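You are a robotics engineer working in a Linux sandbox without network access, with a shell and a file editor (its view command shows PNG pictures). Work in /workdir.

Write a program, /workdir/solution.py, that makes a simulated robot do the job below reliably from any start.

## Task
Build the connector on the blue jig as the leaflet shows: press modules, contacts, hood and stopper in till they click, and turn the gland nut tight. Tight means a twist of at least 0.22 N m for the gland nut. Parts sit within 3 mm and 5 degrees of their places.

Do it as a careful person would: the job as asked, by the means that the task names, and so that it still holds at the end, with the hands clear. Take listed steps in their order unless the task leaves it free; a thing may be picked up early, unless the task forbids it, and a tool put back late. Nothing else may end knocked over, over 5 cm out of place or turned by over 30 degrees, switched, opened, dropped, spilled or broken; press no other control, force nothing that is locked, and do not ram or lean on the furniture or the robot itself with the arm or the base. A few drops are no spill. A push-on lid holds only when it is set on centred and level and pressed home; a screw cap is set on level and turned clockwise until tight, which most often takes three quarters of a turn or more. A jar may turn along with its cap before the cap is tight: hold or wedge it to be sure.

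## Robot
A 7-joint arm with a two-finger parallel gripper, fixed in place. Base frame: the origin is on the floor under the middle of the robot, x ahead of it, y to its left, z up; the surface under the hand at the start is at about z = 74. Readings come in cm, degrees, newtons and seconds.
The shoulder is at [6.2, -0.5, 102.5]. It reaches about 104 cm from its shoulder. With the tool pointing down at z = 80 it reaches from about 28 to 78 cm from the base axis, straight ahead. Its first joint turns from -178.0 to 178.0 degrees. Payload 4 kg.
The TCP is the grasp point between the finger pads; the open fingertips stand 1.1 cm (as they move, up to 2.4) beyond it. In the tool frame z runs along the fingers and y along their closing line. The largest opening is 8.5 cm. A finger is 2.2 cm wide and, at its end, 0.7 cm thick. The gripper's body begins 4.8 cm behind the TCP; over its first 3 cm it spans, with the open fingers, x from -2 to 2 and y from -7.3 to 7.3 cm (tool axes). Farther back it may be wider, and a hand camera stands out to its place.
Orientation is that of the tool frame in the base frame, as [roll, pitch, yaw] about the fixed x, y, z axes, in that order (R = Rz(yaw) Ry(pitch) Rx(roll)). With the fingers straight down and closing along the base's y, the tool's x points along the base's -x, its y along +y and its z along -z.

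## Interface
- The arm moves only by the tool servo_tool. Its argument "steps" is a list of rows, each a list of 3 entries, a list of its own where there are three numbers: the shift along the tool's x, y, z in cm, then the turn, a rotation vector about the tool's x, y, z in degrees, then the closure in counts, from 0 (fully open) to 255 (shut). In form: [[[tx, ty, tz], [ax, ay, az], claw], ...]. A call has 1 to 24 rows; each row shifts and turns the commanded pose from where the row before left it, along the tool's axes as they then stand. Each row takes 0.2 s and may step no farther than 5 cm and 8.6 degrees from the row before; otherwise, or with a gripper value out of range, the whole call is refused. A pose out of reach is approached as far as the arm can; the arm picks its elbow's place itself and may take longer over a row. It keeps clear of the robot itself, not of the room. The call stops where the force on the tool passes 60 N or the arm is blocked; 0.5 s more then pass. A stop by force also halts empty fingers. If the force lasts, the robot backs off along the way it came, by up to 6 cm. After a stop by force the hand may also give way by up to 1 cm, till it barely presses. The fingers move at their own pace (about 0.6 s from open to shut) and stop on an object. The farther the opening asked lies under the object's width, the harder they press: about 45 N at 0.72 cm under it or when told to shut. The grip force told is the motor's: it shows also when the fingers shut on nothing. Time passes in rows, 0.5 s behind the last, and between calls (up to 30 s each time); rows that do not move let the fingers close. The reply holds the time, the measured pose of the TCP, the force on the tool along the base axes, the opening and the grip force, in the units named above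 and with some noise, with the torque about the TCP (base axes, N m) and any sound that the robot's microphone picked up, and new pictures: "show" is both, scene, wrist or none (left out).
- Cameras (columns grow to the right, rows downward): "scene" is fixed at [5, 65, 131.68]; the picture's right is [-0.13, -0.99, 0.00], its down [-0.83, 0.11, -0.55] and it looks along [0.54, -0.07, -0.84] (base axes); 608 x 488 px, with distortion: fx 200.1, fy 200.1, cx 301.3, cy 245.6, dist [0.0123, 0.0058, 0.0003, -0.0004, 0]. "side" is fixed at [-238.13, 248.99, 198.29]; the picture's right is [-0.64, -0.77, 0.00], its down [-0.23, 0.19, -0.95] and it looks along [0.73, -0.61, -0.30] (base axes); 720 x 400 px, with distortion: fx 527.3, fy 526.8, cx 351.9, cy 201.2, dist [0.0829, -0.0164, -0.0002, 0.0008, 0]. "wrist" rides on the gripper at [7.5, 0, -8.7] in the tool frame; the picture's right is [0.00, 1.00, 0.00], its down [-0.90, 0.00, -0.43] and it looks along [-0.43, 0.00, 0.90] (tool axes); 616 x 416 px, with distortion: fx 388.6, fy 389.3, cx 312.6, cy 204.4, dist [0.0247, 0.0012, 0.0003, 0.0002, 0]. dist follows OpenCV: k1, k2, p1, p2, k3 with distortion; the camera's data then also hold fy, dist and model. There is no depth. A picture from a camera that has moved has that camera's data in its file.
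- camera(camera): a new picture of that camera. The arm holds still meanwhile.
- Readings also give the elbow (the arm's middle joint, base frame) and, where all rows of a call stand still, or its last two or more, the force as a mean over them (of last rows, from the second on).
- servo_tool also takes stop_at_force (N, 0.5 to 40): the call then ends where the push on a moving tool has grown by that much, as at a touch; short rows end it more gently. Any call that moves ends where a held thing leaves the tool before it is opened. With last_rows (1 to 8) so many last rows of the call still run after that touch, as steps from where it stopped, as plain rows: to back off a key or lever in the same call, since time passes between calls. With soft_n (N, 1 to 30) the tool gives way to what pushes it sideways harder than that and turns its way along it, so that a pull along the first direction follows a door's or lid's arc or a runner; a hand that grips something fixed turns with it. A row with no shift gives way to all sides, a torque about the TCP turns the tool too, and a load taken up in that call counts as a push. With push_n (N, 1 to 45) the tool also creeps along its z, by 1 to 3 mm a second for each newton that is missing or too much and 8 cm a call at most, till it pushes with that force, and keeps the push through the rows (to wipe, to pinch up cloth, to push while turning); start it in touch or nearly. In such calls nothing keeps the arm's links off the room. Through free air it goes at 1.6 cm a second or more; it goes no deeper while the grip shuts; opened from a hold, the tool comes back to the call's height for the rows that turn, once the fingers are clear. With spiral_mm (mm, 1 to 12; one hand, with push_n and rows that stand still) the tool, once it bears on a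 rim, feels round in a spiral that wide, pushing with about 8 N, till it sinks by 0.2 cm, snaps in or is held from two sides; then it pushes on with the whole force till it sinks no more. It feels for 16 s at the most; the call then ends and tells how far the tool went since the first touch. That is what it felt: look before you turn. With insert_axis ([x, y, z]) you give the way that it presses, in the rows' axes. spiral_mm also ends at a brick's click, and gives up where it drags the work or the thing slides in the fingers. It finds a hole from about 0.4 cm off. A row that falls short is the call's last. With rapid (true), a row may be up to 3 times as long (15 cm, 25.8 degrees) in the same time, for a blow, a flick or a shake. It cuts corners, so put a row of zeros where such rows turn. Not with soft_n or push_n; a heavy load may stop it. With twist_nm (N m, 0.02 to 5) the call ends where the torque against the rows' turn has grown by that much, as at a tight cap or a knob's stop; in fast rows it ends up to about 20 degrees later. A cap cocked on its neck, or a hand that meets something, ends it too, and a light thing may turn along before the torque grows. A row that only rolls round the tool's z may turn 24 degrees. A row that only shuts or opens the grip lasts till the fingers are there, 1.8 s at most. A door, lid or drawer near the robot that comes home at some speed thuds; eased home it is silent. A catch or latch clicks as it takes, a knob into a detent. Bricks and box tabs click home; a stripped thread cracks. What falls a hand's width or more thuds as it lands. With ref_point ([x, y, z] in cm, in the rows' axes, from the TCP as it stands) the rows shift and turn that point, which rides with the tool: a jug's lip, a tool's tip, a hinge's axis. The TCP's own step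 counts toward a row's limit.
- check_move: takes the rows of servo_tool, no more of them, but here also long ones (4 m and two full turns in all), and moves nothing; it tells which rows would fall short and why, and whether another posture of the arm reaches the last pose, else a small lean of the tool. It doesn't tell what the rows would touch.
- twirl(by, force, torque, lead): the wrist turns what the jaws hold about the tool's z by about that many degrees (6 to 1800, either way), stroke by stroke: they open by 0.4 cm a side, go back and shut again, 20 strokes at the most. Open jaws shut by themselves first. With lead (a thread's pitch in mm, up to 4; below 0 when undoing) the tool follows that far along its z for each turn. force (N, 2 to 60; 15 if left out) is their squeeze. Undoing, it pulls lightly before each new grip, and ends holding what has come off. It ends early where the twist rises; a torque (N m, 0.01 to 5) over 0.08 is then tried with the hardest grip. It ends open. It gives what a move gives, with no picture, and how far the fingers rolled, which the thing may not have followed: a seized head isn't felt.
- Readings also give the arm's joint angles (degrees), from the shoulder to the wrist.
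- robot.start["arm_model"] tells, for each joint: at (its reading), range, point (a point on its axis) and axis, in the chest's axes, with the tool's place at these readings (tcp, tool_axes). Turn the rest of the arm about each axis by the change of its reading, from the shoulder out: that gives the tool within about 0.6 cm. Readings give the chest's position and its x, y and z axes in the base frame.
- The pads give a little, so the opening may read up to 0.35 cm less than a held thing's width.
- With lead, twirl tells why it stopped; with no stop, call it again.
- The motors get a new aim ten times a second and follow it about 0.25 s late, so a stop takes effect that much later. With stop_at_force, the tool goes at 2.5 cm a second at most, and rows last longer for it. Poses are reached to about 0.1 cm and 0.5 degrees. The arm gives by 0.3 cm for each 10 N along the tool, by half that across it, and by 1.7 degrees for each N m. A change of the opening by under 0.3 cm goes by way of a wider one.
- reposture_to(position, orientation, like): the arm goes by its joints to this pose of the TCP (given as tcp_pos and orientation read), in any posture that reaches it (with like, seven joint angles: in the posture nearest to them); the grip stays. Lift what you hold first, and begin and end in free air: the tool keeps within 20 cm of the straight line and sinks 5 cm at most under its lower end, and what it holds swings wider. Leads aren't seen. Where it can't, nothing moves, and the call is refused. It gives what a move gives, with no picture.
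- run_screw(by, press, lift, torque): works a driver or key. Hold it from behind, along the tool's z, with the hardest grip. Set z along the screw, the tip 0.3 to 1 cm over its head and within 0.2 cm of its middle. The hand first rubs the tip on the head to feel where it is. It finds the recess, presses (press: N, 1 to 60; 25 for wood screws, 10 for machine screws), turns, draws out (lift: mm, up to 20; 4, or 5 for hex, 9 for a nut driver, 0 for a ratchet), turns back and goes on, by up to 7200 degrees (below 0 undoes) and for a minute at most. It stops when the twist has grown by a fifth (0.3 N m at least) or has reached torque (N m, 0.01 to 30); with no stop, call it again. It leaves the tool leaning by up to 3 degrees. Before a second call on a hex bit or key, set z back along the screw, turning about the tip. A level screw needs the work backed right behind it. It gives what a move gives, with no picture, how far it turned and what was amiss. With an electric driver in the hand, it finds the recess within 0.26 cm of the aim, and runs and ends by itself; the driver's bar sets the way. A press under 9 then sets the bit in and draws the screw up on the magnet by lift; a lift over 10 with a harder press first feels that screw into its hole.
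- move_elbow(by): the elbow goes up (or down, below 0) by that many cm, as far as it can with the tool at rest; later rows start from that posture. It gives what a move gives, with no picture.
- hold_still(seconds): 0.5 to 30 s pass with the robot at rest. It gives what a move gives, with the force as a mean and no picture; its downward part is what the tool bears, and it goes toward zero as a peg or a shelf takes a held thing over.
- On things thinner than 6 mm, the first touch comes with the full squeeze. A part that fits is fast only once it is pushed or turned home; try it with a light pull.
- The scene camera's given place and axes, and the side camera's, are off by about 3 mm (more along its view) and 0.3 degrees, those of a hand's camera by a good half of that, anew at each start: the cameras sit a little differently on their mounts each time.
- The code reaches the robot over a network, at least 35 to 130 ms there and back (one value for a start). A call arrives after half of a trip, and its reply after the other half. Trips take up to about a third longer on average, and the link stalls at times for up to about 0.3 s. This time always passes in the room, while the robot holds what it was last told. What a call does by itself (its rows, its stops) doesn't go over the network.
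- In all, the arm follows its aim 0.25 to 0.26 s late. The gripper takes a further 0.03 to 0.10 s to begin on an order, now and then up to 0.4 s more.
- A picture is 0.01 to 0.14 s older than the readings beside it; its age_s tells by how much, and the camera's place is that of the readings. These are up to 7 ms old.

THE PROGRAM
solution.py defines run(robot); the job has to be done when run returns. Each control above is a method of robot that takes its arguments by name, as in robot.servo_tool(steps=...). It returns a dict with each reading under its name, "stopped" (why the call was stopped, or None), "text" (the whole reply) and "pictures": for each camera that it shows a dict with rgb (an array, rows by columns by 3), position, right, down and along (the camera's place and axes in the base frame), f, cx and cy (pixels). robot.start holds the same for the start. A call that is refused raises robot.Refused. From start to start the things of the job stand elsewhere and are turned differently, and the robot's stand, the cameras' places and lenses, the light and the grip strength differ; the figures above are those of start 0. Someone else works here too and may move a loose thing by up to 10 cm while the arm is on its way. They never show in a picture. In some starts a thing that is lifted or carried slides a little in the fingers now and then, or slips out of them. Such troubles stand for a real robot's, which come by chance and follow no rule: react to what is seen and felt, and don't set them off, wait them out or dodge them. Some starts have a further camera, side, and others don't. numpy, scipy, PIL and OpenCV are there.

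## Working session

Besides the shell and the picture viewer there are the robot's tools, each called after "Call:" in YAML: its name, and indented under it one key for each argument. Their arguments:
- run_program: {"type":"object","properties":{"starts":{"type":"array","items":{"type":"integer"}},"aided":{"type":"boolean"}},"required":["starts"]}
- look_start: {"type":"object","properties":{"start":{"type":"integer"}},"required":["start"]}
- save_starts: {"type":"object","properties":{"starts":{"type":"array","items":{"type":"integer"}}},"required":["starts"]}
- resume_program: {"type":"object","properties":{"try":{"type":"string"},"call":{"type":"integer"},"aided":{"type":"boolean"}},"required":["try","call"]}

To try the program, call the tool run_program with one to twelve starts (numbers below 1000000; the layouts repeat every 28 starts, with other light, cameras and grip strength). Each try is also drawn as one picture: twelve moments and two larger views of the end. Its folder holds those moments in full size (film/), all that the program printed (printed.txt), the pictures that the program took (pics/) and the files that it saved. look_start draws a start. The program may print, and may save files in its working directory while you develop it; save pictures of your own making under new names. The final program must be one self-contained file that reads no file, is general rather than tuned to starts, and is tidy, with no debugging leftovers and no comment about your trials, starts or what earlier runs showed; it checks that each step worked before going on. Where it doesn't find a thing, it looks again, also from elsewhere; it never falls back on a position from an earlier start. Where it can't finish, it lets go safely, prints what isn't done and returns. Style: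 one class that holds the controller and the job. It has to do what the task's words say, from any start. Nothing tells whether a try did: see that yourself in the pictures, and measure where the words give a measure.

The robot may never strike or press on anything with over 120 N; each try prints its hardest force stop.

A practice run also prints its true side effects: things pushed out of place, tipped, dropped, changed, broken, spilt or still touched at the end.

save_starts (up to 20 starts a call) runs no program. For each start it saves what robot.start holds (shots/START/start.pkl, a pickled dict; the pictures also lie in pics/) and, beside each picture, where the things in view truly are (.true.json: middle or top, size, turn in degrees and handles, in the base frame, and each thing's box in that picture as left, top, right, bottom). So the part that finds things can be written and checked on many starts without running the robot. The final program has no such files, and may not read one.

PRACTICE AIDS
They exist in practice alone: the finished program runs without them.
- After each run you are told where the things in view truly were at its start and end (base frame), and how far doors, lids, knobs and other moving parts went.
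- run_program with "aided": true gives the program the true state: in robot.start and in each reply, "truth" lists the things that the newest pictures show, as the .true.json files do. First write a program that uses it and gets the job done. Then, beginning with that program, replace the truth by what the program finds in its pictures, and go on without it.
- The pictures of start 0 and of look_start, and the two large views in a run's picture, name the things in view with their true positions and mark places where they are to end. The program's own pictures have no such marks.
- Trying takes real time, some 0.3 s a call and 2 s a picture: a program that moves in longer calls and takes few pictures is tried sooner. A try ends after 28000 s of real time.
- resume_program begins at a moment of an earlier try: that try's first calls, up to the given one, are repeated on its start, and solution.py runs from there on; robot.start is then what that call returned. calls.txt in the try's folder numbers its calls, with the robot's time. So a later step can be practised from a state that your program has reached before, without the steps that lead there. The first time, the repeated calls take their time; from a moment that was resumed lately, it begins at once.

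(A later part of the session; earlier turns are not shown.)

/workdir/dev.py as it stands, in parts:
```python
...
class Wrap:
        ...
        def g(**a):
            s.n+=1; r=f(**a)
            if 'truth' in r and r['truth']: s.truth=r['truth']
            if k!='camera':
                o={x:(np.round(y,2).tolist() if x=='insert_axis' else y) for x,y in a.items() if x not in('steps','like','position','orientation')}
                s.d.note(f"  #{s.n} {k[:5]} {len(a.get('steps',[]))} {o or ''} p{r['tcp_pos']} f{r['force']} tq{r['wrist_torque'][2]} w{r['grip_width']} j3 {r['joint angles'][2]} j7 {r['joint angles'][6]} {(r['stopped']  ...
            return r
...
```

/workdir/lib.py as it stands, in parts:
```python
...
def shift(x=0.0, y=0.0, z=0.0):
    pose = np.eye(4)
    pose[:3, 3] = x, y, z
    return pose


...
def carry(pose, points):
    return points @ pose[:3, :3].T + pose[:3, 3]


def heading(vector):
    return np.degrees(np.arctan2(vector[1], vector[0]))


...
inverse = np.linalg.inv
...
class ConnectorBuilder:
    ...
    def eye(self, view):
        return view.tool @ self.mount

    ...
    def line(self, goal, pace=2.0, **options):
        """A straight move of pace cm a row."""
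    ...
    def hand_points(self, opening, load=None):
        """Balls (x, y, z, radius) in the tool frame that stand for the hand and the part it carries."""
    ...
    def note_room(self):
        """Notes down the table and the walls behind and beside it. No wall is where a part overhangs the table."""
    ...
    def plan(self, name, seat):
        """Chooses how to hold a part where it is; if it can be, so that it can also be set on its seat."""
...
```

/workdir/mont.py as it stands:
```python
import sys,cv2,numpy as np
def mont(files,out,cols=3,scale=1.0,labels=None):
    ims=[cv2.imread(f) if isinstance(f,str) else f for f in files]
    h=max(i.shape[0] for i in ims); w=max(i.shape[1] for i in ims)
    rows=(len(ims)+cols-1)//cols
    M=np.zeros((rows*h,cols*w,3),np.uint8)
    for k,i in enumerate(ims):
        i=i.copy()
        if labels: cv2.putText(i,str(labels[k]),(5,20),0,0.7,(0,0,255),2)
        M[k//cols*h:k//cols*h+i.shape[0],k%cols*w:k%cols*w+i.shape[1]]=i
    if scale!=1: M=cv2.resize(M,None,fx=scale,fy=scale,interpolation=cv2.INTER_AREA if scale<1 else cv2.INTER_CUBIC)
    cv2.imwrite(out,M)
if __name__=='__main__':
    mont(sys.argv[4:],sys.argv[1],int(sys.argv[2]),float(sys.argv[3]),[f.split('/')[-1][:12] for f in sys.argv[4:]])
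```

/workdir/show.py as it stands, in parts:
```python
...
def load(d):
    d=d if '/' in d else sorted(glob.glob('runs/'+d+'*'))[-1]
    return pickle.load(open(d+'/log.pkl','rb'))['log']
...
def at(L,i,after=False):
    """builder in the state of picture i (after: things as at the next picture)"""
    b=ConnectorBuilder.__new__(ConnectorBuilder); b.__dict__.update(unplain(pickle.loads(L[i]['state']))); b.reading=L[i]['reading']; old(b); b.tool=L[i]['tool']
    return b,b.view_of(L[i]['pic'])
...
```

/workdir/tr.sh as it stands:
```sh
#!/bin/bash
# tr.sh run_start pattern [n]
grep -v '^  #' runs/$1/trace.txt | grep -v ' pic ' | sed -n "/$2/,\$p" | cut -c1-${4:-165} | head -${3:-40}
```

```bash
cd /workdir && cat t44.py; cat t45.py; cat show.py; grep -n 'CK hood' runs/036_start5/trace.txt; sed -n '/CK hood/,$p' runs/036_start5/trace.txt | cut -c1-220 | head -50
```

```text
from show import *
for d in ('runs/035_start61','runs/033_start5','runs/032_start33'):
  L=load(d); i=[k for k,l in enumerate(L) if 'hood' in l['tag']]
  b,v=at(L,i[2]); P=b.things['hood'].pose; az=b.azimuth(P[:3,3])
  print(d,'table',b.table[:3,3].round(1),heading(b.table[:3,0]).round(1),b.table_size.round(1),'hood in table',(inverse(b.table)@P)[:3].round(2).tolist(),'hood-wall gap',b.gap([(b.table,b.room[0][1][1:])],carry(P,skin(KINDS['hood']))).min().round(2))
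  if '035' not in d: continue
  for g in b.grasps('hood',True,True):
    w=g.hold.width; goal=P@g.tips@turn(x=g.roll)@DOWN@shift(z=-fingertip(w))
    if b.solve(goal) is None or g.hold is not HOOD_NECK: continue
    balls=b.hand_points(g.opening); pts=carry(goal,balls[:,:3]); G={n:b.gap(x,pts,10)-balls[:,3] for n,x in [('room',b.room)]+[(n,[(t.pose,t.kind.solids)]) for n,t in b.things.items() if n!='hood']}
    n=min(G,key=lambda n:G[n].min()); k=G[n].argmin()
    if G[n][k]>-1.3: print(g.yaw,g.lean,round(g.slant),n,G[n][k].round(2),balls[k].round(1),bool(b.reach_for(g)),b.solve(goal).round()[[5,6]])
from show import *
import time
def go(d):
  L=load(d); i=[k for k,l in enumerate(L) if l['tag'].startswith('hood') and 'hover' in l['tag']] or [k for k,l in enumerate(L) if l['tag'].startswith('hood')][2:]
  if not i: return
  b,v=at(L,i[0]); b.note_room(); b.misses=[]
  if 'hood' not in b.things: return
  try:
    p=b.plan('hood',(0,0,4.5)); P=b.things['hood'].pose
    n=sum(bool(b.reach_for(g)) for g in b.grasps('hood',False,False)) if p.cost>5 else ''
    if p.cost>3: print(d[5:],p.hold[:2],p.yaw,p.lean,'askew',p.askew,p.tight,'cost %.1f'%p.cost,'set',bool(b.plan_setting(p,(0,0,4.5))),'options',n,'clear %.2f'%b.clearance(b.reach_for(p),p.opening,['hood']))
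  except Trouble as e: print(d,e)
for d in sorted(glob.glob('runs/03[2-5]_*')): go(d)
import sys,glob,pickle,cv2,os,types
import numpy as np
exec(open('/workdir/lib.py').read()); exec(open('/workdir/dev.py').read())
from mont import mont
def load(d):
    d=d if '/' in d else sorted(glob.glob('runs/'+d+'*'))[-1]
    return pickle.load(open(d+'/log.pkl','rb'))['log']
def old(b):
    if not hasattr(b,'astray'): b.astray=set(); b.fitted=[]; b.misses=[]; b.turns=0
    b.kinds={**KINDS,'jig':b.kinds['jig']}
    for n,t in b.things.items():
        if n!='jig': t.kind=KINDS[sort_of(n)]
    if b.held and not hasattr(b.held,'askew'): b.held.askew=abs(getattr(b.held,'lean',0))>40; b.held.lost=False; b.held.lean=getattr(b.held,'lean',0)
    if b.held and not hasattr(b.held,"awkward"): b.held.awkward=b.held.tight=False
def at(L,i,after=False):
    """builder in the state of picture i (after: things as at the next picture)"""
    b=ConnectorBuilder.__new__(ConnectorBuilder); b.__dict__.update(unplain(pickle.loads(L[i]['state']))); b.reading=L[i]['reading']; old(b); b.tool=L[i]['tool']
    return b,b.view_of(L[i]['pic'])
def draw(b,view,S=1,things=None):
    im=cv2.resize(view.picture['rgb'][...,::-1],None,fx=S,fy=S,interpolation=cv2.INTER_CUBIC)
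    T=[(t.kind,t.pose,view.free) for t in b.things.values()] if things is None else things
    if b.held and things is None: T.append((b.held.kind,view.tool@b.held.grip,view.past_fingers))
    for k,p,m in T:
        P=b.contour(view,k,p); ok=b.in_sight(view,P[0]+.06*P[2],[(q,x.solids) for x,q,_ in T],m)
        for q in b.project(view,P[0][ok]): cv2.circle(im,(int(round((q[0]+.5)*S-.5)),int(round((q[1]+.5)*S-.5))),1,(255,0,255),-1)
    return im
if __name__=='__main__':
    L=load(sys.argv[1]); f=sys.argv[2:]; raw='raw' in f
    sel=[i for i,l in enumerate(L) if any((x.isdigit() and int(x)==i) or (not x.isdigit() and x in l['tag']) for x in f)]
    n=len(sel); cols=1 if n==1 else 2 if n<=4 else 3; S=2.4 if n==1 else 1.5 if n<=4 else 1
    mont([draw(*at(L,i),S,[] if raw else None) for i in sel],'tmp/a.png',cols,1,[f"{i} {L[i]['tag']}" for i in sel])
74:== CK hood call 48 t=122.7 cpu=31
85:== CK hood call 55 t=145.6 cpu=37
97:== CK hood call 63 t=171.2 cpu=42
109:== CK hood call 71 t=196.9 cpu=48
121:== CK hood call 79 t=223.2 cpu=53
133:== CK hood call 87 t=249.3 cpu=59
150:== CK hood call 99 t=279.6 cpu=65
165:== CK hood call 109 t=308.0 cpu=72
== CK hood call 48 t=122.7 cpu=31
  #49 servo 22  p[74.95, 29.79, 94.89] f[0.1, -0.4, 0.2] tq0.0 w8.56 j3 -10.5 j7 -68.2   
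 pic 15 hood look_at<looks
  #51 servo 13  p[78.85, 27.23, 95.89] f[-0.5, 0.1, -0.4] tq-0.01 w8.56 j3 -47.4 j7 21.2   
 pic 16 hood look_at<looks
 find hood True 0.81 [83.7  30.98 78.48] err [ 0.   -0.02 -0.02] yaw -0.5 tilt 13.1/13
 plan hood (2.5, 6.5) yaw 240 lean -38 roll 0 tight 0 slant 28 cost 10.99 cpu 2
  #53 servo 24  p[82.52, 31.2, 92.11] f[0.3, 0.3, 0.5] tq0.01 w3.86 j3 -45.7 j7 152.3   
  #54 servo 2  p[85.89, 29.71, 93.21] f[-1.8, 0.0, 1.3] tq0.03 w3.86 j3 -44.3 j7 147.0 stopped in row 2: the arm was blocked  
 TROUBLE stopped on the way: stopped in row 2: the arm was blocked; the commanded pose is now the measured one
  #55 servo 1  p[85.88, 29.5, 92.96] f[-3.5, -3.3, 1.3] tq0.1 w3.86 j3 -44.2 j7 147.8   
== CK hood call 55 t=145.6 cpu=37
  #56 servo 24  p[70.38, 25.99, 94.46] f[0.4, -0.1, 0.6] tq0.01 w8.5 j3 -19.0 j7 -4.9   
  #57 servo 16  p[74.95, 30.11, 94.62] f[0.5, 0.0, 0.7] tq0.0 w8.5 j3 -6.9 j7 -64.6   
 pic 17 hood look_at<looks
  #59 servo 13  p[79.06, 27.13, 96.04] f[-0.5, -0.4, 0.6] tq-0.02 w8.5 j3 -43.9 j7 22.9   
 pic 18 hood look_at<looks
 find hood True 0.88 [83.7  30.97 78.47] err [-0.   -0.03 -0.03] yaw -0.6 tilt 13.1/13
 plan hood (2.5, 6.5) yaw 240 lean -38 roll 0 tight 0 slant 28 cost 11.01 cpu 1
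  #61 servo 24  p[82.57, 31.38, 92.01] f[-0.3, 0.8, -0.1] tq-0.04 w3.87 j3 -43.1 j7 152.4   
  #62 servo 2  p[85.94, 29.6, 93.47] f[-0.5, -2.4, 2.9] tq0.14 w3.87 j3 -41.1 j7 143.9 stopped in row 2: the force on the tool passed its limit at 60 N (the readings are from after the stop)  
 TROUBLE stopped on the way: stopped in row 2: the force on the tool passed its limit at 60 N (the readings are from after the stop); the commanded pose is now the measured one
  #63 servo 1  p[85.65, 29.92, 93.08] f[-3.2, -1.6, 0.5] tq0.05 w3.87 j3 -41.1 j7 143.9   
== CK hood call 63 t=171.2 cpu=42
  #64 servo 24  p[70.32, 26.05, 94.53] f[0.0, 0.6, -0.3] tq0.01 w8.52 j3 -15.5 j7 -4.7   
  #65 servo 16  p[75.05, 30.1, 94.68] f[-0.3, 0.1, 1.1] tq0.02 w8.52 j3 -3.6 j7 -62.0   
 pic 19 hood look_at<looks
  #67 servo 12  p[78.95, 27.04, 96.0] f[0.0, 1.0, -0.3] tq0.01 w8.52 j3 -39.9 j7 25.2   
 pic 20 hood look_at<looks
 find hood True 0.89 [83.7  30.97 78.51] err [ 0.   -0.03  0.01] yaw -0.6 tilt 13.0/13
 plan hood (2.5, 6.5) yaw 240 lean -38 roll 0 tight 0 slant 28 cost 10.98 cpu 1
  #69 servo 24  p[82.57, 31.19, 92.09] f[0.7, 0.2, 0.5] tq0.03 w3.87 j3 -39.9 j7 151.6   
  #70 servo 2  p[84.8, 30.7, 91.77] f[-2.6, -0.8, 0.4] tq0.09 w3.84 j3 -38.7 j7 142.2 stopped in row 2: the force on the tool passed its limit at 60 N (the readings are from after the stop)  
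 TROUBLE stopped on the way: stopped in row 2: the force on the tool passed its limit at 60 N (the readings are from after the stop); the commanded pose is now the measured one
  #71 servo 1  p[84.44, 31.06, 91.41] f[-4.7, -2.1, 1.8] tq0.24 w3.87 j3 -39.0 j7 143.3   
== CK hood call 71 t=196.9 cpu=48
  #72 servo 24  p[70.03, 26.39, 93.84] f[0.9, 0.4, 0.0] tq0.0 w8.54 j3 -8.0 j7 -1.1   
  #73 servo 16  p[75.32, 30.08, 94.64] f[0.2, -0.2, -0.1] tq-0.02 w8.54 j3 4.7 j7 -57.2   
 pic 21 hood look_at<looks
  #75 servo 13  p[78.94, 27.01, 96.1] f[0.2, 1.5, 0.3] tq-0.01 w8.54 j3 -33.3 j7 28.4   
 pic 22 hood look_at<looks
 find hood True 0.88 [83.71 30.99 78.42] err [ 0.01 -0.01 -0.08] yaw -0.6 tilt 13.2/13
 plan hood (2.5, 6.5) yaw 240 lean -38 roll 0 tight 0 slant 28 cost 11.03 cpu 2
  #77 servo 24  p[82.74, 31.24, 91.98] f[0.2, -0.3, 1.1] tq-0.01 w3.88 j3 -33.6 j7 153.8   
  #78 servo 2  p[86.03, 29.72, 93.24] f[-3.3, -1.8, -0.3] tq0.06 w3.88 j3 -31.8 j7 146.6 stopped in row 2: the arm was blocked (hand on something outside)  
 TROUBLE stopped on the way: stopped in row 2: the arm was blocked (hand on something outside); the commanded pose is now the measured one
  #79 servo 1  p[86.15, 29.48, 93.49] f[-3.3, -1.4, -1.0] tq0.09 w3.88 j3 -31.8 j7 147.3   
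== CK hood call 79 t=223.2 cpu=53
  #80 servo 24  p[70.64, 25.91, 94.97] f[0.2, 0.3, 0.8] tq-0.03 w8.48 j3 0.1 j7 8.0   
  #81 servo 16  p[75.02, 29.95, 94.84] f[-0.2, -0.2, -0.3] tq-0.02 w8.48 j3 14.6 j7 -45.3   
```

```bash
cd /workdir && ./tr.sh 036_start6 'CK hood' 40; echo; ./tr.sh 036_start17 'CK hood' 40
```

```text
== CK hood call 48 t=128.8 cpu=38
 find hood True 0.89 [90.19 14.92 78.59] err [-0.01  0.02 -0.01] yaw 0.1 tilt 14.6/15
 plan hood (2.5, 6.5) yaw 90 lean 45 roll 0 tight 0 slant 30 cost 10.15 cpu 1
 track hood True m0.96 s0.68 [-0.05 -0.01 -0.06 -0.17  0.51 -0.23] [90.18 14.92 78.51] err [-0.02  0.02 -0.09] yaw -0.1 tilt 15.1/15
 hold m0.27 s0.75 [-0.    0.03 -0.09 -1.39  1.04 -0.85] moved [0. 0. 0.] -0.0 [36.31 33.46 86.99] err [ 0.01  0.06 -0.01] yaw 0.1 tilt 21.0/21
 TROUBLE the hood has swung in the fingers
== CK hood call 64 t=171.1 cpu=49
 hold m0.91 s0.68 [-0.01 -0.    0.01  0.32 -0.16  0.14] moved [-0.03 -0.05  0.  ] -0.2 [50.29 21.06 81.3 ] err [ 0.09 -0.04 -0.  ] yaw -0.1 tilt 0.6/0
 put down hood [50.4  21.48 78.01] err [-0.   -0.02  0.01] yaw -0.1 tilt 0.3/0
 find hood True 0.87 [50.33 21.51 77.98] err [-0.07  0.01 -0.02] yaw -0.3 tilt 0.0/0
 find hood True 0.87 [50.36 21.49 77.98] err [-0.04 -0.01 -0.02] yaw -0.2 tilt 0.0/0
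 plan hood (5.3, 3.0) yaw 0 lean 0 roll 0 tight 0 slant 0 cost 0.23 cpu 0
 track hood True m0.74 s1.00 [-0.   -0.03  0.    0.    0.   -0.06] [50.36 21.46 77.98] err [-0.04 -0.04 -0.02] yaw -0.3 tilt 0.0/0
 hold m0.89 s0.63 [-0.05  0.05  0.02  0.    0.05  0.  ] moved [-0.05  0.05  0.02] 0.0 [37.22 32.43 87.05] err [0.12 0.03 0.05] yaw 0.1 tilt 0.2/0
 track jig True m0.76 s0.42 [-0.09  0.08  0.    0.    0.   -0.13] [37.14 32.61 75.35] err [-0.16  0.01 -0.05] yaw 0.2 tilt 0.0/0
 hold m0.87 s0.62 [-0.05  0.05  0.01  0.   -0.11  0.  ] moved [-0.06  0.05  0.01] -0.1 [37.47 32.47 86.89] err [ 0.07 -0.03 -0.01] yaw -0.4 tilt 0.4/0
 inserted left 0.04 clicked True
 TROUBLE None
== CK end call 104 t=290.8 cpu=97

== CK hood call 70 t=217.2 cpu=122
 find hood True 0.90 [79.38 19.52 78.51]
 plan hood (2.5, 6.5) yaw 255 lean -24 roll 0 tight 0 slant 15 cost 8.76 cpu 1
 track hood True m0.91 s0.96 [ 0.01 -0.01  0.11  0.22  0.03 -0.08] [79.39 19.5  78.63]
 hold m0.94 s0.70 [ 0.01 -0.02  0.03  0.01  0.36 -0.36] moved [ 0.05 -0.04  0.01] 0.4 [26.53 27.1  87.26]
 track jig True m0.79 s0.31 [-0.03  0.03  0.    0.    0.   -0.65] [26.36 26.9  75.38] err [-0.04  0.   -0.02] yaw -0.3 tilt 0.0/0
 hold m0.97 s0.71 [ 0.01 -0.02  0.03  0.03  0.4  -0.35] moved [ 0.06 -0.04  0.01] 0.4 [26.23 26.96 87.05]
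 inserted left 0.06 clicked True
 TROUBLE None
== CK end call 99 t=281.4 cpu=129
```

```bash
cd /workdir && export OMP_NUM_THREADS=1 OPENBLAS_NUM_THREADS=1; python show.py 036_start5 15 16 raw; grep -n -B8 -A3 'TROUBLE stopped\|left the tool' runs/036_start17/trace.txt | cut -c1-200 | head -40; python t44.py
```

```text
49-  #30 servo 11 {'stop_at_force': 6} p[65.18, 10.28, 78.73] f[0.0, -0.5, -0.6] tq0.02 w6.82 j3 10.3 j7 -44.7   
50-  #31 servo 1  p[65.39, 10.26, 78.73] f[-0.2, -0.4, -0.6] tq0.0 w6.82 j3 10.3 j7 -44.7   
51-  #32 servo 1  p[65.39, 10.26, 78.74] f[-0.6, 0.3, 1.4] tq0.02 w5.41 j3 10.4 j7 -44.8   
52-  #33 servo 3  p[65.29, 10.15, 82.29] f[-0.8, 0.6, -3.4] tq-0.02 w5.41 j3 10.7 j7 -45.0   
53-  #34 servo 24  p[25.58, 20.25, 89.24] f[0.4, 0.0, -3.0] tq0.02 w5.41 j3 -26.9 j7 34.7   
54-  #35 servo 9  p[26.63, 26.97, 81.57] f[-1.2, -1.3, -2.6] tq0.0 w5.41 j3 -24.6 j7 38.5   
55- pic 12 housing check_hold<check_hold
56- hold m0.97 s0.35 [-0.03 -0.05 -0.22  0.    0.05  0.  ] moved [-0.03 -0.05 -0.22] 0.0 [26.6  26.92 81.14] err [-0.   -0.08  0.24] yaw 0.5 tilt 0.4/0
57:  #37 servo 6  p[20.06, 24.26, 93.87] f[-0.6, -0.5, -0.5] tq0.04 w0.02 j3 -36.1 j7 47.9 stopped in row 6: the held thing left the tool  
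58: TROUBLE stopped on the way: stopped in row 6: the held thing left the tool; the commanded pose is now the measured one
59-  #38 servo 1  p[20.07, 24.26, 93.88] f[0.7, 0.2, 0.3] tq0.05 w6.13 j3 -36.1 j7 47.9   
60-  #39 servo 1  p[20.07, 24.26, 93.88] f[-0.4, -0.3, -0.8] tq-0.02 w6.13 j3 -36.1 j7 47.9   
61-== CK housing call 39 t=108.7 cpu=35
runs/035_start61 table [42.5 42.2 74. ] 45.0 [ 44.9 100.1] hood in table [[-0.2, 0.96, 0.2, 20.59], [-0.98, -0.2, -0.01, -37.05], [0.03, -0.19, 0.98, 0.34]] hood-wall gap -2.56
285 -45 34 room -0.45 [-0.8 -2.1  2.1  0.2] False [  47. -133.]
270 -45 34 room -0.73 [-0.8  2.1  2.1  0.2] False [  34. -158.]
90 54 43 room -0.71 [ 0.8 -2.1  2.1  0.2] False [17. 44.]
105 54 43 room -0.43 [0.8 2.1 2.1 0.2] False [34. 68.]
120 54 44 room -0.91 [0.8 2.1 2.1 0.2] False [57. 72.]
285 -54 43 room -0.43 [-0.8 -2.1  2.1  0.2] False [  34. -112.]
270 -54 43 room -0.71 [-0.8  2.1  2.1  0.2] False [  17. -136.]
300 -54 44 room -0.91 [-0.8 -2.1  2.1  0.2] False [  57. -108.]
105 63 52 room -0.37 [0.8 2.1 2.1 0.2] False [30. 98.]
120 63 53 room -0.86 [0.8 2.1 2.1 0.2] False [51. 90.]
285 -63 52 room -0.37 [-0.8 -2.1  2.1  0.2] False [ 30. -82.]
300 -63 53 room -0.86 [-0.8 -2.1  2.1  0.2] False [ 51. -90.]
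runs/033_start5 table [42.  42.5 74. ] 45.3 [45.2 99.9] hood in table [[-0.12, 0.97, 0.22, 20.31], [-0.99, -0.12, -0.01, -37.69], [0.02, -0.22, 0.97, 0.56]] hood-wall gap -1.9
runs/032_start33 table [42.9 42.4 74. ] 45.0 [ 44.9 100.4] hood in table [[-0.11, 0.97, 0.23, 19.94], [-0.99, -0.11, -0.0, -36.93], [0.02, -0.23, 0.97, 0.62]] hood-wall gap -1.62
```

View /workdir/tmp/a.png

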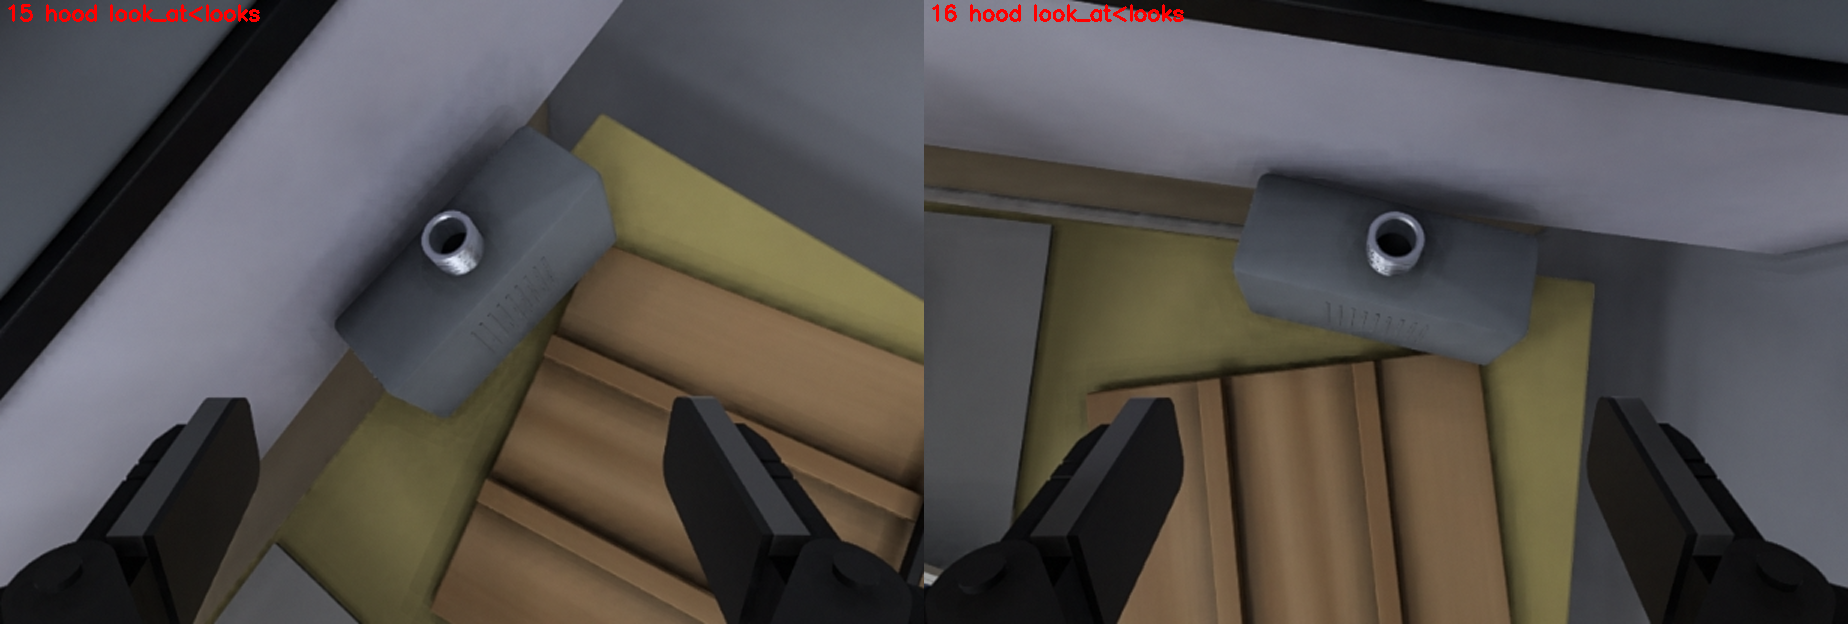

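```bash
cd /workdir && export OMP_NUM_THREADS=1 OPENBLAS_NUM_THREADS=1; head -c 1500 runs/036_start5/calls.txt; echo; ls runs/036_start5; sed -n 53,56p runs/036_start5/calls.txt | cut -c1-400; cat > t46.py <<'E'
from show import *
L=load('runs/036_start5'); b,v=at(L,16); b.note_room()
print('table',b.table[:3,3].round(1),heading(b.table[:3,0]).round(1),b.table_size.round(1),b.room[0][1][1])
p=b.plan('hood',(0,0,4.5)); P=b.things['hood'].pose; goal=P@p.approach
print(p.yaw,p.lean)
T=inverse(b.table)
for name,pose in (('goal',goal),('hover',shift(z=6.3)@goal)):
    balls=b.hand_points(p.opening); q=carry(T@pose,balls[:,:3]); k=np.argsort(-(q[:,0]+balls[:,3]))[:6]
    print(name,pose[:3,3].round(1),(T@pose)[:3].round(2).tolist())
    for i in k: print('  ',balls[i].round(1),q[i].round(1),(q[i,0]+balls[i,3]).round(1))
E
python t46.py; sed -n '/CK hood call 87/,$p' runs/036_start5/trace.txt | cut -c1-220 | head -70
```

```text
1 1.4 s servo_tool
2 6.5 s reposture_to
3 6.6 s camera
4 8.7 s reposture_to
5 8.9 s camera
6 11.0 s reposture_to
7 11.1 s camera
8 13.1 s reposture_to
9 13.2 s camera
10 36.6 s servo_tool
11 36.7 s camera
12 42.3 s servo_tool
13 47.7 s servo_tool
14 48.7 s servo_tool
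15 50.8 s move_elbow
16 50.9 s camera
17 56.5 s servo_tool
18 60.1 s servo_tool
19 60.2 s camera
20 64.1 s servo_tool
21 64.2 s camera
22 75.0 s servo_tool
23 77.0 s servo_tool
24 80.3 s move_elbow
25 80.4 s camera
26 85.9 s servo_tool
27 87.1 s servo_tool
28 87.2 s camera
29 94.5 s servo_tool
30 94.7 s camera
31 97.2 s servo_tool
32 100.0 s servo_tool
33 101.5 s servo_tool
34 102.8 s servo_tool
35 108.4 s servo_tool
36 109.2 s servo_tool
37 109.4 s camera
38 111.5 s servo_tool
39 111.6 s camera
40 113.7 s servo_tool
41 113.8 s camera
42 115.0 s servo_tool
43 116.1 s servo_tool
44 119.0 s servo_tool
45 120.0 s servo_tool
46 121.5 s servo_tool
47 122.7 s servo_tool
48 122.8 s camera
49 128.3 s servo_tool
50 128.4 s camera
51 131.8 s servo_tool
52 131.9 s camera
53 143.3 s servo_tool
54 144.8 s servo_tool
55 145.6 s servo_tool
56 151.3 s servo_tool
57 155.1 s servo_tool
58 155.2 s camera
59 158.6 s servo_tool
60 158.7 s camera
61 169.1 s servo_tool
62 170.4 s servo_tool
63 171.2 s servo_tool
64 176.9 s servo_tool
65 180.8 s servo_tool
66 181.0 s camera
67 184.1 s servo_tool
68 184.2 s camera
69 194.7 s servo_tool
70 196.0 s servo_tool
71 196.9 s servo_tool
72 202.6 s servo_tool
73 206.4 s servo_tool
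74 206.5 s came
calls.txt
film
film.png
log.pkl
pics
printed.txt
solution.py
trace.txt
53 143.3 s servo_tool
54 144.8 s servo_tool
55 145.6 s servo_tool
56 151.3 s servo_tool
table [42.  42.5 74. ] 45.3 [45.1 99.9] Prism(x=34.79899235435021, y=0.0, a=10, b=150, r=0.0, z0=-70, z1=31)
240 -38
goal [83.3 31.5 83.6] [[-0.74, 0.59, 0.32, 21.29], [0.47, 0.8, -0.38, -37.09], [-0.48, -0.13, -0.87, 9.63]]
   [-0.8  4.5 -2.9  0.6] [ 23.6 -32.8  11.9] 24.3
   [-0.8  2.4  2.   0.2] [ 24.  -36.3   8. ] 24.2
   [-0.5  2.8  1.1  0.4] [ 23.7 -35.5   8.5] 24.1
   [-0.8  2.2  2.   0.2] [ 23.8 -36.5   8. ] 24.1
   [-0.8  2.3  1.3  0.4] [ 23.6 -36.1   8.5] 24.0
   [-0.8  3.4 -1.7  0.6] [ 23.3 -34.2  11. ] 23.9
hover [83.3 31.5 89.9] [[-0.74, 0.59, 0.32, 21.29], [0.47, 0.8, -0.38, -37.09], [-0.48, -0.13, -0.87, 15.93]]
   [-0.8  4.5 -2.9  0.6] [ 23.6 -32.8  18.2] 24.3
   [-0.8  2.4  2.   0.2] [ 24.  -36.3  14.3] 24.2
   [-0.5  2.8  1.1  0.4] [ 23.7 -35.5  14.8] 24.1
   [-0.8  2.2  2.   0.2] [ 23.8 -36.5  14.3] 24.1
   [-0.8  2.3  1.3  0.4] [ 23.6 -36.1  14.8] 24.0
   [-0.8  3.4 -1.7  0.6] [ 23.3 -34.2  17.3] 23.9
== CK hood call 87 t=249.3 cpu=59
  #88 servo 24  p[70.23, 26.0, 94.43] f[0.4, 0.8, -0.5] tq0.02 w8.51 j3 12.3 j7 17.3   
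  #89 servo 16  p[75.04, 30.02, 94.62] f[0.8, 0.7, -0.6] tq0.0 w8.51 j3 26.4 j7 -34.7   
 pic 25 hood look_at<looks
  #91 servo 13  p[79.05, 27.2, 95.88] f[-0.5, -0.8, 0.2] tq-0.02 w8.51 j3 -9.8 j7 39.7   
 pic 26 hood look_at<looks
 find hood True 0.87 [83.71 30.97 78.43] err [ 0.01 -0.03 -0.07] yaw -0.8 tilt 13.4/13
 plan hood (2.5, 6.5) yaw 240 lean -38 roll 0 tight 0 slant 28 cost 11.05 cpu 2
  #93 servo 24  p[82.65, 31.39, 92.0] f[-10.1, -5.1, -1.2] tq0.24 w3.88 j3 -14.2 j7 156.3   
  #94 servo 2  p[83.94, 30.56, 92.71] f[-37.6, -10.9, -6.2] tq1.03 w3.88 j3 -13.3 j7 152.9   
  #95 servo 2  p[84.54, 29.87, 92.56] f[-35.5, -12.0, -6.7] tq0.98 w3.88 j3 -14.0 j7 156.4 stopped in row 2: the force on the tool passed its limit at 82 N (the readings are from after the stop)  
 pic 27 hood hover<pick
 track hood True m0.86 s0.64 [ 0.17  0.08 -0.08 -0.06 -0.94 -0.86] [83.83 31.04 78.36] err [ 0.13  0.04 -0.14] yaw -1.7 tilt 12.8/13
  #97 servo 14 {'stop_at_force': 8} p[84.88, 30.0, 92.3] f[-2.8, -1.9, -1.2] tq0.13 w3.88 j3 -13.1 j7 154.4 stopped in row 5: TOUCH  
  #98 servo 24 {'stop_at_force': 6} p[84.91, 29.86, 92.08] f[-3.0, -2.3, -1.3] tq0.06 w3.88 j3 -13.1 j7 154.9 stopped in row 3: TOUCH  
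 TROUBLE the fingers touched something beside the hood
  #99 servo 1  p[84.83, 29.88, 92.3] f[-2.0, -1.8, -0.7] tq0.02 w3.88 j3 -13.2 j7 155.0   
== CK hood call 99 t=279.6 cpu=65
  #100 servo 24  p[70.56, 25.92, 94.27] f[-0.1, -0.2, -0.1] tq0.08 w8.46 j3 23.3 j7 35.2   
  #101 servo 17  p[75.2, 30.15, 94.73] f[0.6, 0.4, -0.9] tq-0.01 w8.46 j3 38.4 j7 -22.7   
 pic 28 hood look_at<looks
  #103 servo 13  p[79.11, 27.15, 95.91] f[-0.2, -0.3, -0.4] tq-0.02 w8.46 j3 7.3 j7 47.4   
 pic 29 hood look_at<looks
 find hood True 0.61 [83.76 31.11 78.31] err [ 0.06  0.11 -0.19] yaw -5.2 tilt 12.0/13
 plan hood (2.5, 6.5) yaw 240 lean -38 roll 0 tight 0 slant 29 cost 14.67 cpu 2
  #105 servo 22  p[83.78, 31.3, 89.83] f[-8.8, -9.4, 0.8] tq0.47 w3.86 j3 4.2 j7 155.3   
 pic 30 hood hover<pick
 track hood True m0.92 s0.73 [ 0.12 -0.23  0.1  -1.18 -0.13  3.94] [83.83 31.   78.4 ] err [ 0.13  0.   -0.1 ] yaw -1.3 tilt 12.7/13
  #107 servo 8 {'stop_at_force': 8} p[83.97, 31.29, 89.83] f[-1.7, -1.2, 1.4] tq0.07 w3.86 j3 3.8 j7 156.4 stopped in row 3: TOUCH  
  #108 servo 18 {'stop_at_force': 6} p[83.86, 31.43, 89.52] f[-1.4, 0.2, 0.2] tq0.07 w3.93 j3 3.8 j7 156.0 stopped in row 3: TOUCH  
 TROUBLE the fingers touched something beside the hood
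  #109 servo 2  p[83.88, 31.35, 89.9] f[-9.6, -3.1, -5.6] tq0.32 w3.93 j3 3.9 j7 155.9   
== CK hood call 109 t=308.0 cpu=72
  #110 servo 24  p[78.53, 30.06, 95.76] f[-0.1, 0.3, 0.8] tq0.0 w8.54 j3 30.3 j7 25.7   
  #111 servo 12  p[75.17, 30.11, 95.51] f[0.6, -0.5, -0.3] tq0.02 w8.54 j3 40.7 j7 -20.8   
  #112 servo 1  p[75.33, 30.07, 94.59] f[-0.3, 0.3, -0.1] tq0.0 w8.54 j3 39.7 j7 -19.7   
 pic 31 hood look_at<looks
  #114 servo 13  p[78.98, 27.07, 95.8] f[1.0, 0.3, 0.3] tq0.01 w8.54 j3 9.7 j7 48.5   
 pic 32 hood look_at<looks
 find hood True 0.84 [83.75 30.97 78.44] err [ 0.05 -0.03 -0.06] yaw -0.6 tilt 13.4/13
 plan hood (2.5, 6.5) yaw 240 lean -38 roll 0 tight 0 slant 28 cost 19.06 cpu 2
  #116 servo 24  p[82.72, 31.25, 92.01] f[-6.4, -3.2, -0.4] tq0.21 w3.84 j3 5.1 j7 160.9   
  #117 servo 2  p[82.95, 31.33, 91.99] f[-32.0, -16.4, -6.8] tq0.87 w3.84 j3 5.3 j7 159.2   
  #118 servo 2  p[84.13, 31.1, 90.07] f[-23.0, -15.9, -6.9] tq0.76 w3.84 j3 6.7 j7 160.0 stopped in row 2: the force on the tool passed its limit at 67 N (the readings are from after the stop)  
 pic 33 hood hover<pick
 track hood True m0.93 s0.69 [ 0.14  0.06 -0.04 -0.12 -1.1  -0.62] [83.81 31.03 78.41] err [ 0.11  0.03 -0.09] yaw -1.2 tilt 12.7/13
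  #120 servo 9 {'stop_at_force': 8} p[83.04, 31.29, 85.99] f[-0.9, -0.2, 0.5] tq0.02 w3.84 j3 7.9 j7 159.9   
  #121 servo 1  p[83.34, 31.53, 85.9] f[-0.1, -0.1, 0.6] tq0.0 w3.84 j3 7.8 j7 160.3   
  #122 servo 1  p[83.49, 31.72, 85.9] f[-0.6, -0.6, -0.4] tq-0.02 w3.84 j3 7.8 j7 160.6   
  #123 servo 7 {'stop_at_force': 6} p[83.66, 31.79, 83.64] f[-0.4, 0.1, -0.3] tq0.01 w3.84 j3 7.8 j7 159.8   
  #124 servo 1  p[83.66, 31.78, 83.61] f[0.1, -0.5, -0.1] tq0.01 w2.42 j3 7.8 j7 159.8   
  #125 servo 3  p[83.47, 31.75, 87.04] f[0.8, 0.4, -3.4] tq-0.02 w2.42 j3 7.5 j7 161.2   
  #126 servo 24  p[43.81, 24.57, 97.37] f[-0.3, 0.0, -2.0] tq0.04 w2.42 j3 24.3 j7 74.7   
  #127 servo 22  p[33.99, 40.58, 92.14] f[-0.5, 0.4, -3.5] tq-0.03 w2.42 j3 33.6 j7 -15.2   
 pic 34 hood check_hold<check_hold
 hold m0.95 s0.65 [ 0.01 -0.06 -0.14 -1.78 -0.12 -0.33] moved [-0.01  0.11 -0.13] -0.1 [33.17 40.31 87.05] err [0.07 0.01 0.05] yaw 0.0 tilt 1.4/1
  #129 servo 4  p[36.25, 32.84, 93.2] f[0.2, -1.0, -2.8] tq0.02 w2.42 j3 36.0 j7 -5.0   
 pic 35 hood measure_assembly<bring
 track jig True m0.99 s0.25 [ 0.03 -0.04  0.    0.    0.    0.25] [33.12 40.3  75.36] err [ 0.02  0.   -0.04] yaw -0.1 tilt 0.0/0
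  #131 servo 4  p[33.95, 40.52, 92.32] f[-0.3, 0.2, -2.7] tq-0.02 w2.42 j3 34.4 j7 -14.5   
 pic 36 hood check_hold<check_hold
 hold m0.94 s0.65 [ 0.   -0.06 -0.14 -1.75 -0.09 -0.35] moved [-0.01  0.11 -0.13] -0.1 [33.11 40.27 87.23] err [0.01 0.07 0.03] yaw 0.2 tilt 1.1/1
  #133 servo 4 {'stop_at_force': 8} p[34.08, 40.37, 90.91] f[-0.5, 0.8, -4.0] tq0.0 w2.42 j3 34.0 j7 -13.5   
  #134 servo 2 {'stop_at_force': 8} p[33.86, 40.53, 90.1] f[-0.2, 0.3, -3.8] tq-0.03 w2.42 j3 33.8 j7 -13.3   
  #135 servo 1  p[33.98, 40.42, 90.18] f[-0.8, -1.0, -2.4] tq-0.04 w2.42 j3 33.8 j7 -13.2   
  #136 servo 15 {'stop_at_force': 16} p[33.97, 40.49, 87.7] f[0.6, 1.7, 11.8] tq-0.05 w2.42 j3 34.9 j7 -11.8  snap 
  #137 servo 1  p[33.96, 40.47, 87.72] f[0.0, 0.0, 0.5] tq-0.05 w3.2 j3 34.8 j7 -11.7   
 inserted left 0.14 clicked True
  #138 servo 8  p[33.93, 40.31, 95.43] f[-0.3, 0.1, -0.2] tq0.01 w3.2 j3 34.2 j7 -16.0   
 TROUBLE None
```

```bash
cd /workdir && export OMP_NUM_THREADS=1 OPENBLAS_NUM_THREADS=1; python show.py 036_start5 0 1 2 3 27 30 raw; grep -n "def project" -A22 src/p1_see.py; grep -n "def rays\|def back\|def view_of" -A22 src/p1_see.py | head -80
```

```text
34:    def project(self, view, points, eye=None):
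35-        picture = view.picture
36-        local = carry(inverse(self.eye(view) if eye is None else eye), points)
37-        depth = np.maximum(local[..., 2], 0.5)
38-        x, y = np.clip(local[..., 0] / depth, -3, 3), np.clip(local[..., 1] / depth, -3, 3)
39-        k1, k2, p1, p2 = picture.get("dist", np.zeros(4))[:4]
40-        r2 = x * x + y * y
41-        scale = 1 + (k1 + k2 * np.minimum(r2, 1.5)) * np.minimum(r2, 1.5)
42-        u = x * scale + 2 * p1 * x * y + p2 * (r2 + 2 * x * x)
43-        v = y * scale + p1 * (r2 + 2 * y * y) + 2 * p2 * x * y
44-        return np.stack([picture["f"] * u + picture["cx"], picture.get("fy", picture["f"]) * v + picture["cy"]], -1)
45-
46-    def free_mask(self, view, bodies):
47-        """The pixels that these bodies, given as (pose, prisms), leave free."""
48-        mask = np.ones(view.picture["rgb"].shape[:2], np.uint8)
49-        for pose, prisms in bodies:
50-            for prism in prisms:
51-                pixels = self.project(view, carry(pose, hull(prism)))
52-                cv2.fillConvexPoly(mask, cv2.convexHull(np.round(pixels).astype(np.int32)), 0)
53-        return cv2.erode(mask, np.ones((5, 5)), borderValue=0) > 0
54-
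55-    def shade(self, view, colour, level=None):
56-        """The pixels of a colour."""
8:    def view_of(self, picture):
9-        view = SimpleNamespace(picture=picture, tool=self.tool, opening=self.reading["grip_width"], shades={},
10-                               image=cv2.GaussianBlur(picture["rgb"].astype(np.float32), (0, 0), 0.6))
11-        view.past_fingers = self.free_mask(view, [(view.tool, self.fingers(view.opening, 0.12))])
12-        view.free = view.past_fingers
13-        if self.held:
14-            view.free = view.free & self.free_mask(view, [(view.tool @ self.held.grip, self.held.kind.solids)])
15-        on_table = self.shade(view, "yellow", 1.0)
16-        grey = view.image[..., 0]
17-        view.level = np.median(grey[on_table]) if on_table.mean() > 0.03 else np.percentile(grey[view.free], 75)
18-        view.shades = {}
19-        return view
20-
21-    @staticmethod
22-    def fingers(opening, pad=0.0):
23-        """The fingers and their links as prisms in the tool frame."""
24-        tip, half = fingertip(opening), opening / 2
25-        parts = ((1.1, 0, 0.75, 0, 3.8), (0.9, 0.5, 1.35, 0.6, 3.8), (1.4, 0.2, 2.1, 3.2, 4.6),
26-                 (1.95, 0.1, 3.2, 4.0, 7.5))
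27-        return [box(a + pad, (outer - inner) / 2 + pad, tip - high - pad, tip - low + pad,
28-                    y=sign * (half + (outer + inner) / 2))
29-                for sign in (-1, 1) for a, inner, outer, low, high in parts]
30-
```

View /workdir/tmp/a.png

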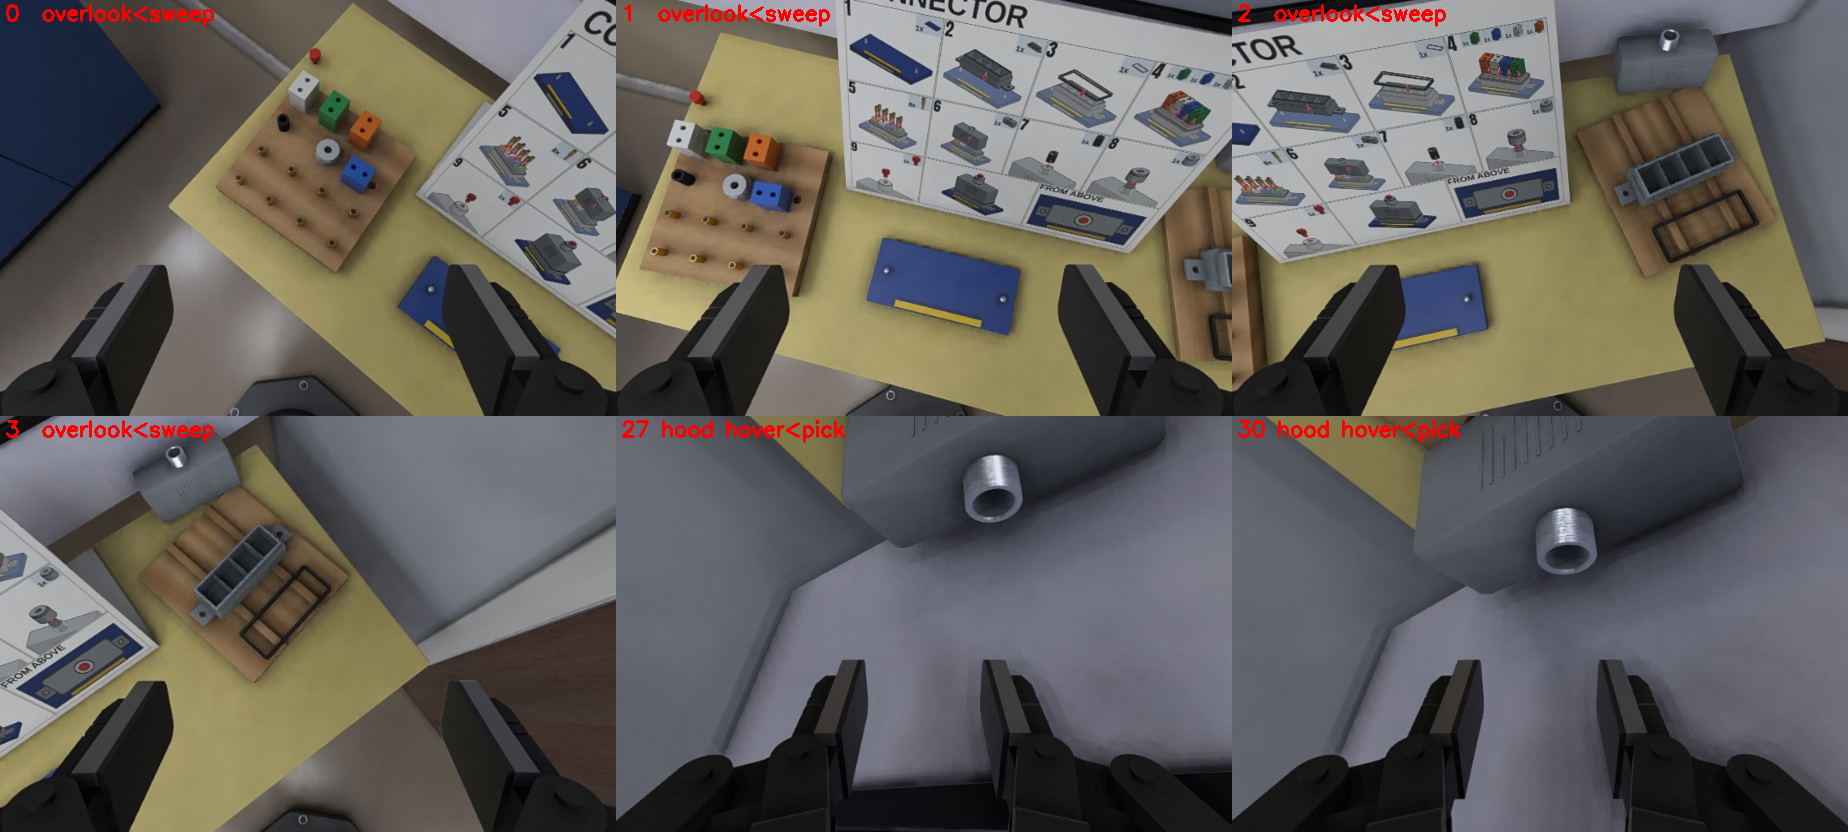

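```bash
cd /workdir && export OMP_NUM_THREADS=1 OPENBLAS_NUM_THREADS=1; cat > t47.py <<'E'
from show import *
def rays(b,v,px):
    p=v.picture; K=np.array([[p['f'],0,p['cx']],[0,p.get('fy',p['f']),p['cy']],[0,0,1]])
    n=cv2.undistortPoints(np.array(px,np.float64).reshape(-1,1,2),K,np.array(p['dist'][:5],float)).reshape(-1,2)
    E=inverse(T)@b.eye(v); return E[:3,3],np.c_[n,np.ones(len(n))]@E[:3,:3].T
L=load('runs/036_start5'); b,v=at(L,16); T=b.table
# polar profile of brightness round the wall's direction
img=np.full((900,900,3),255,np.uint8); X0,Z0,S=5,-15,18
def P(x,z): return (int((x-X0)*S),int(900-(z-Z0)*S))
for k,col in ((15,(0,0,255)),(16,(0,160,0)),(27,(255,0,0)),(1,(200,0,200)),(30,(0,150,200)),(33,(150,150,0))):
    b,v=at(L,k); H,W=v.image.shape[:2]; yy,xx=np.mgrid[0:H:2,0:W:2]; ok=v.past_fingers[yy,xx]; px=np.c_[xx[ok],yy[ok]]
    o,d=rays(b,v,px); a=np.degrees(np.arctan2(d[:,2],d[:,0])); g=v.image[yy,xx][ok].mean(1)
    bins=np.arange(-100,90,0.2); idx=np.digitize(a,bins); prof=np.array([np.percentile(g[idx==i],40) if (idx==i).sum()>3 else np.nan for i in range(len(bins))])
    dd=prof[2:]-prof[:-2]; e=[i for i in range(2,len(dd)-2) if abs(dd[i])>9 and abs(dd[i])>=np.nanmax(np.abs(dd[i-2:i+3]))]
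    print(k,o.round(1),[(round(bins[i],1),int(dd[i])) for i in e])
    for i in e:
        t=np.radians(bins[i]+0.1); cv2.line(img,P(o[0],o[2]),P(o[0]+80*np.cos(t),o[2]+80*np.sin(t)),col,1)
for x in range(5,56,5): cv2.putText(img,str(x),P(x,-14),0,.5,(0,0,0)); cv2.line(img,P(x,-15),P(x,40),(225,225,225))
for z in range(-10,36,5): cv2.putText(img,str(z),P(5,z),0,.5,(0,0,0)); cv2.line(img,P(5,z),P(60,z),(225,225,225))
cv2.imwrite('tmp/a.png',img)
E
python t47.py 2>&1 | grep -v Warn
```

```text
15 [ 13.  -34.   32.3] [(-67.8, 14), (-65.8, 12), (-64.8, 11), (-48.4, -75), (-45.0, -11), (-43.6, 49)]
16 [ 17.4 -35.8  33.2] [(-81.2, 14), (-80.2, -15), (-76.0, 24), (-62.6, -79), (-58.4, 46)]
27 [ 12.8 -32.   22.5] [(-55.0, 19), (-53.2, 10), (-52.0, 9), (-17.4, -13), (-16.6, -11), (-15.6, -20), (-9.4, 14)]
1 [-9.2  7.  56.5] [(-93.8, -12), (-93.2, 17), (-92.4, -22), (-83.8, 17), (-78.4, 13), (-77.4, -22), (-72.6, 38), (-71.0, -20), (-70.0, -11), (-68.2, 9), (-61.4, -24), (-58.0, 62), (-54.2, -11), (-52.4, 22), (-48.2, -93), (-46.4, 69)]
30 [ 13.6 -30.1  19.9] [(-51.4, 10)]
33 [ 13.3 -31.   20.1] [(-50.0, -9), (-10.0, 18)]
```

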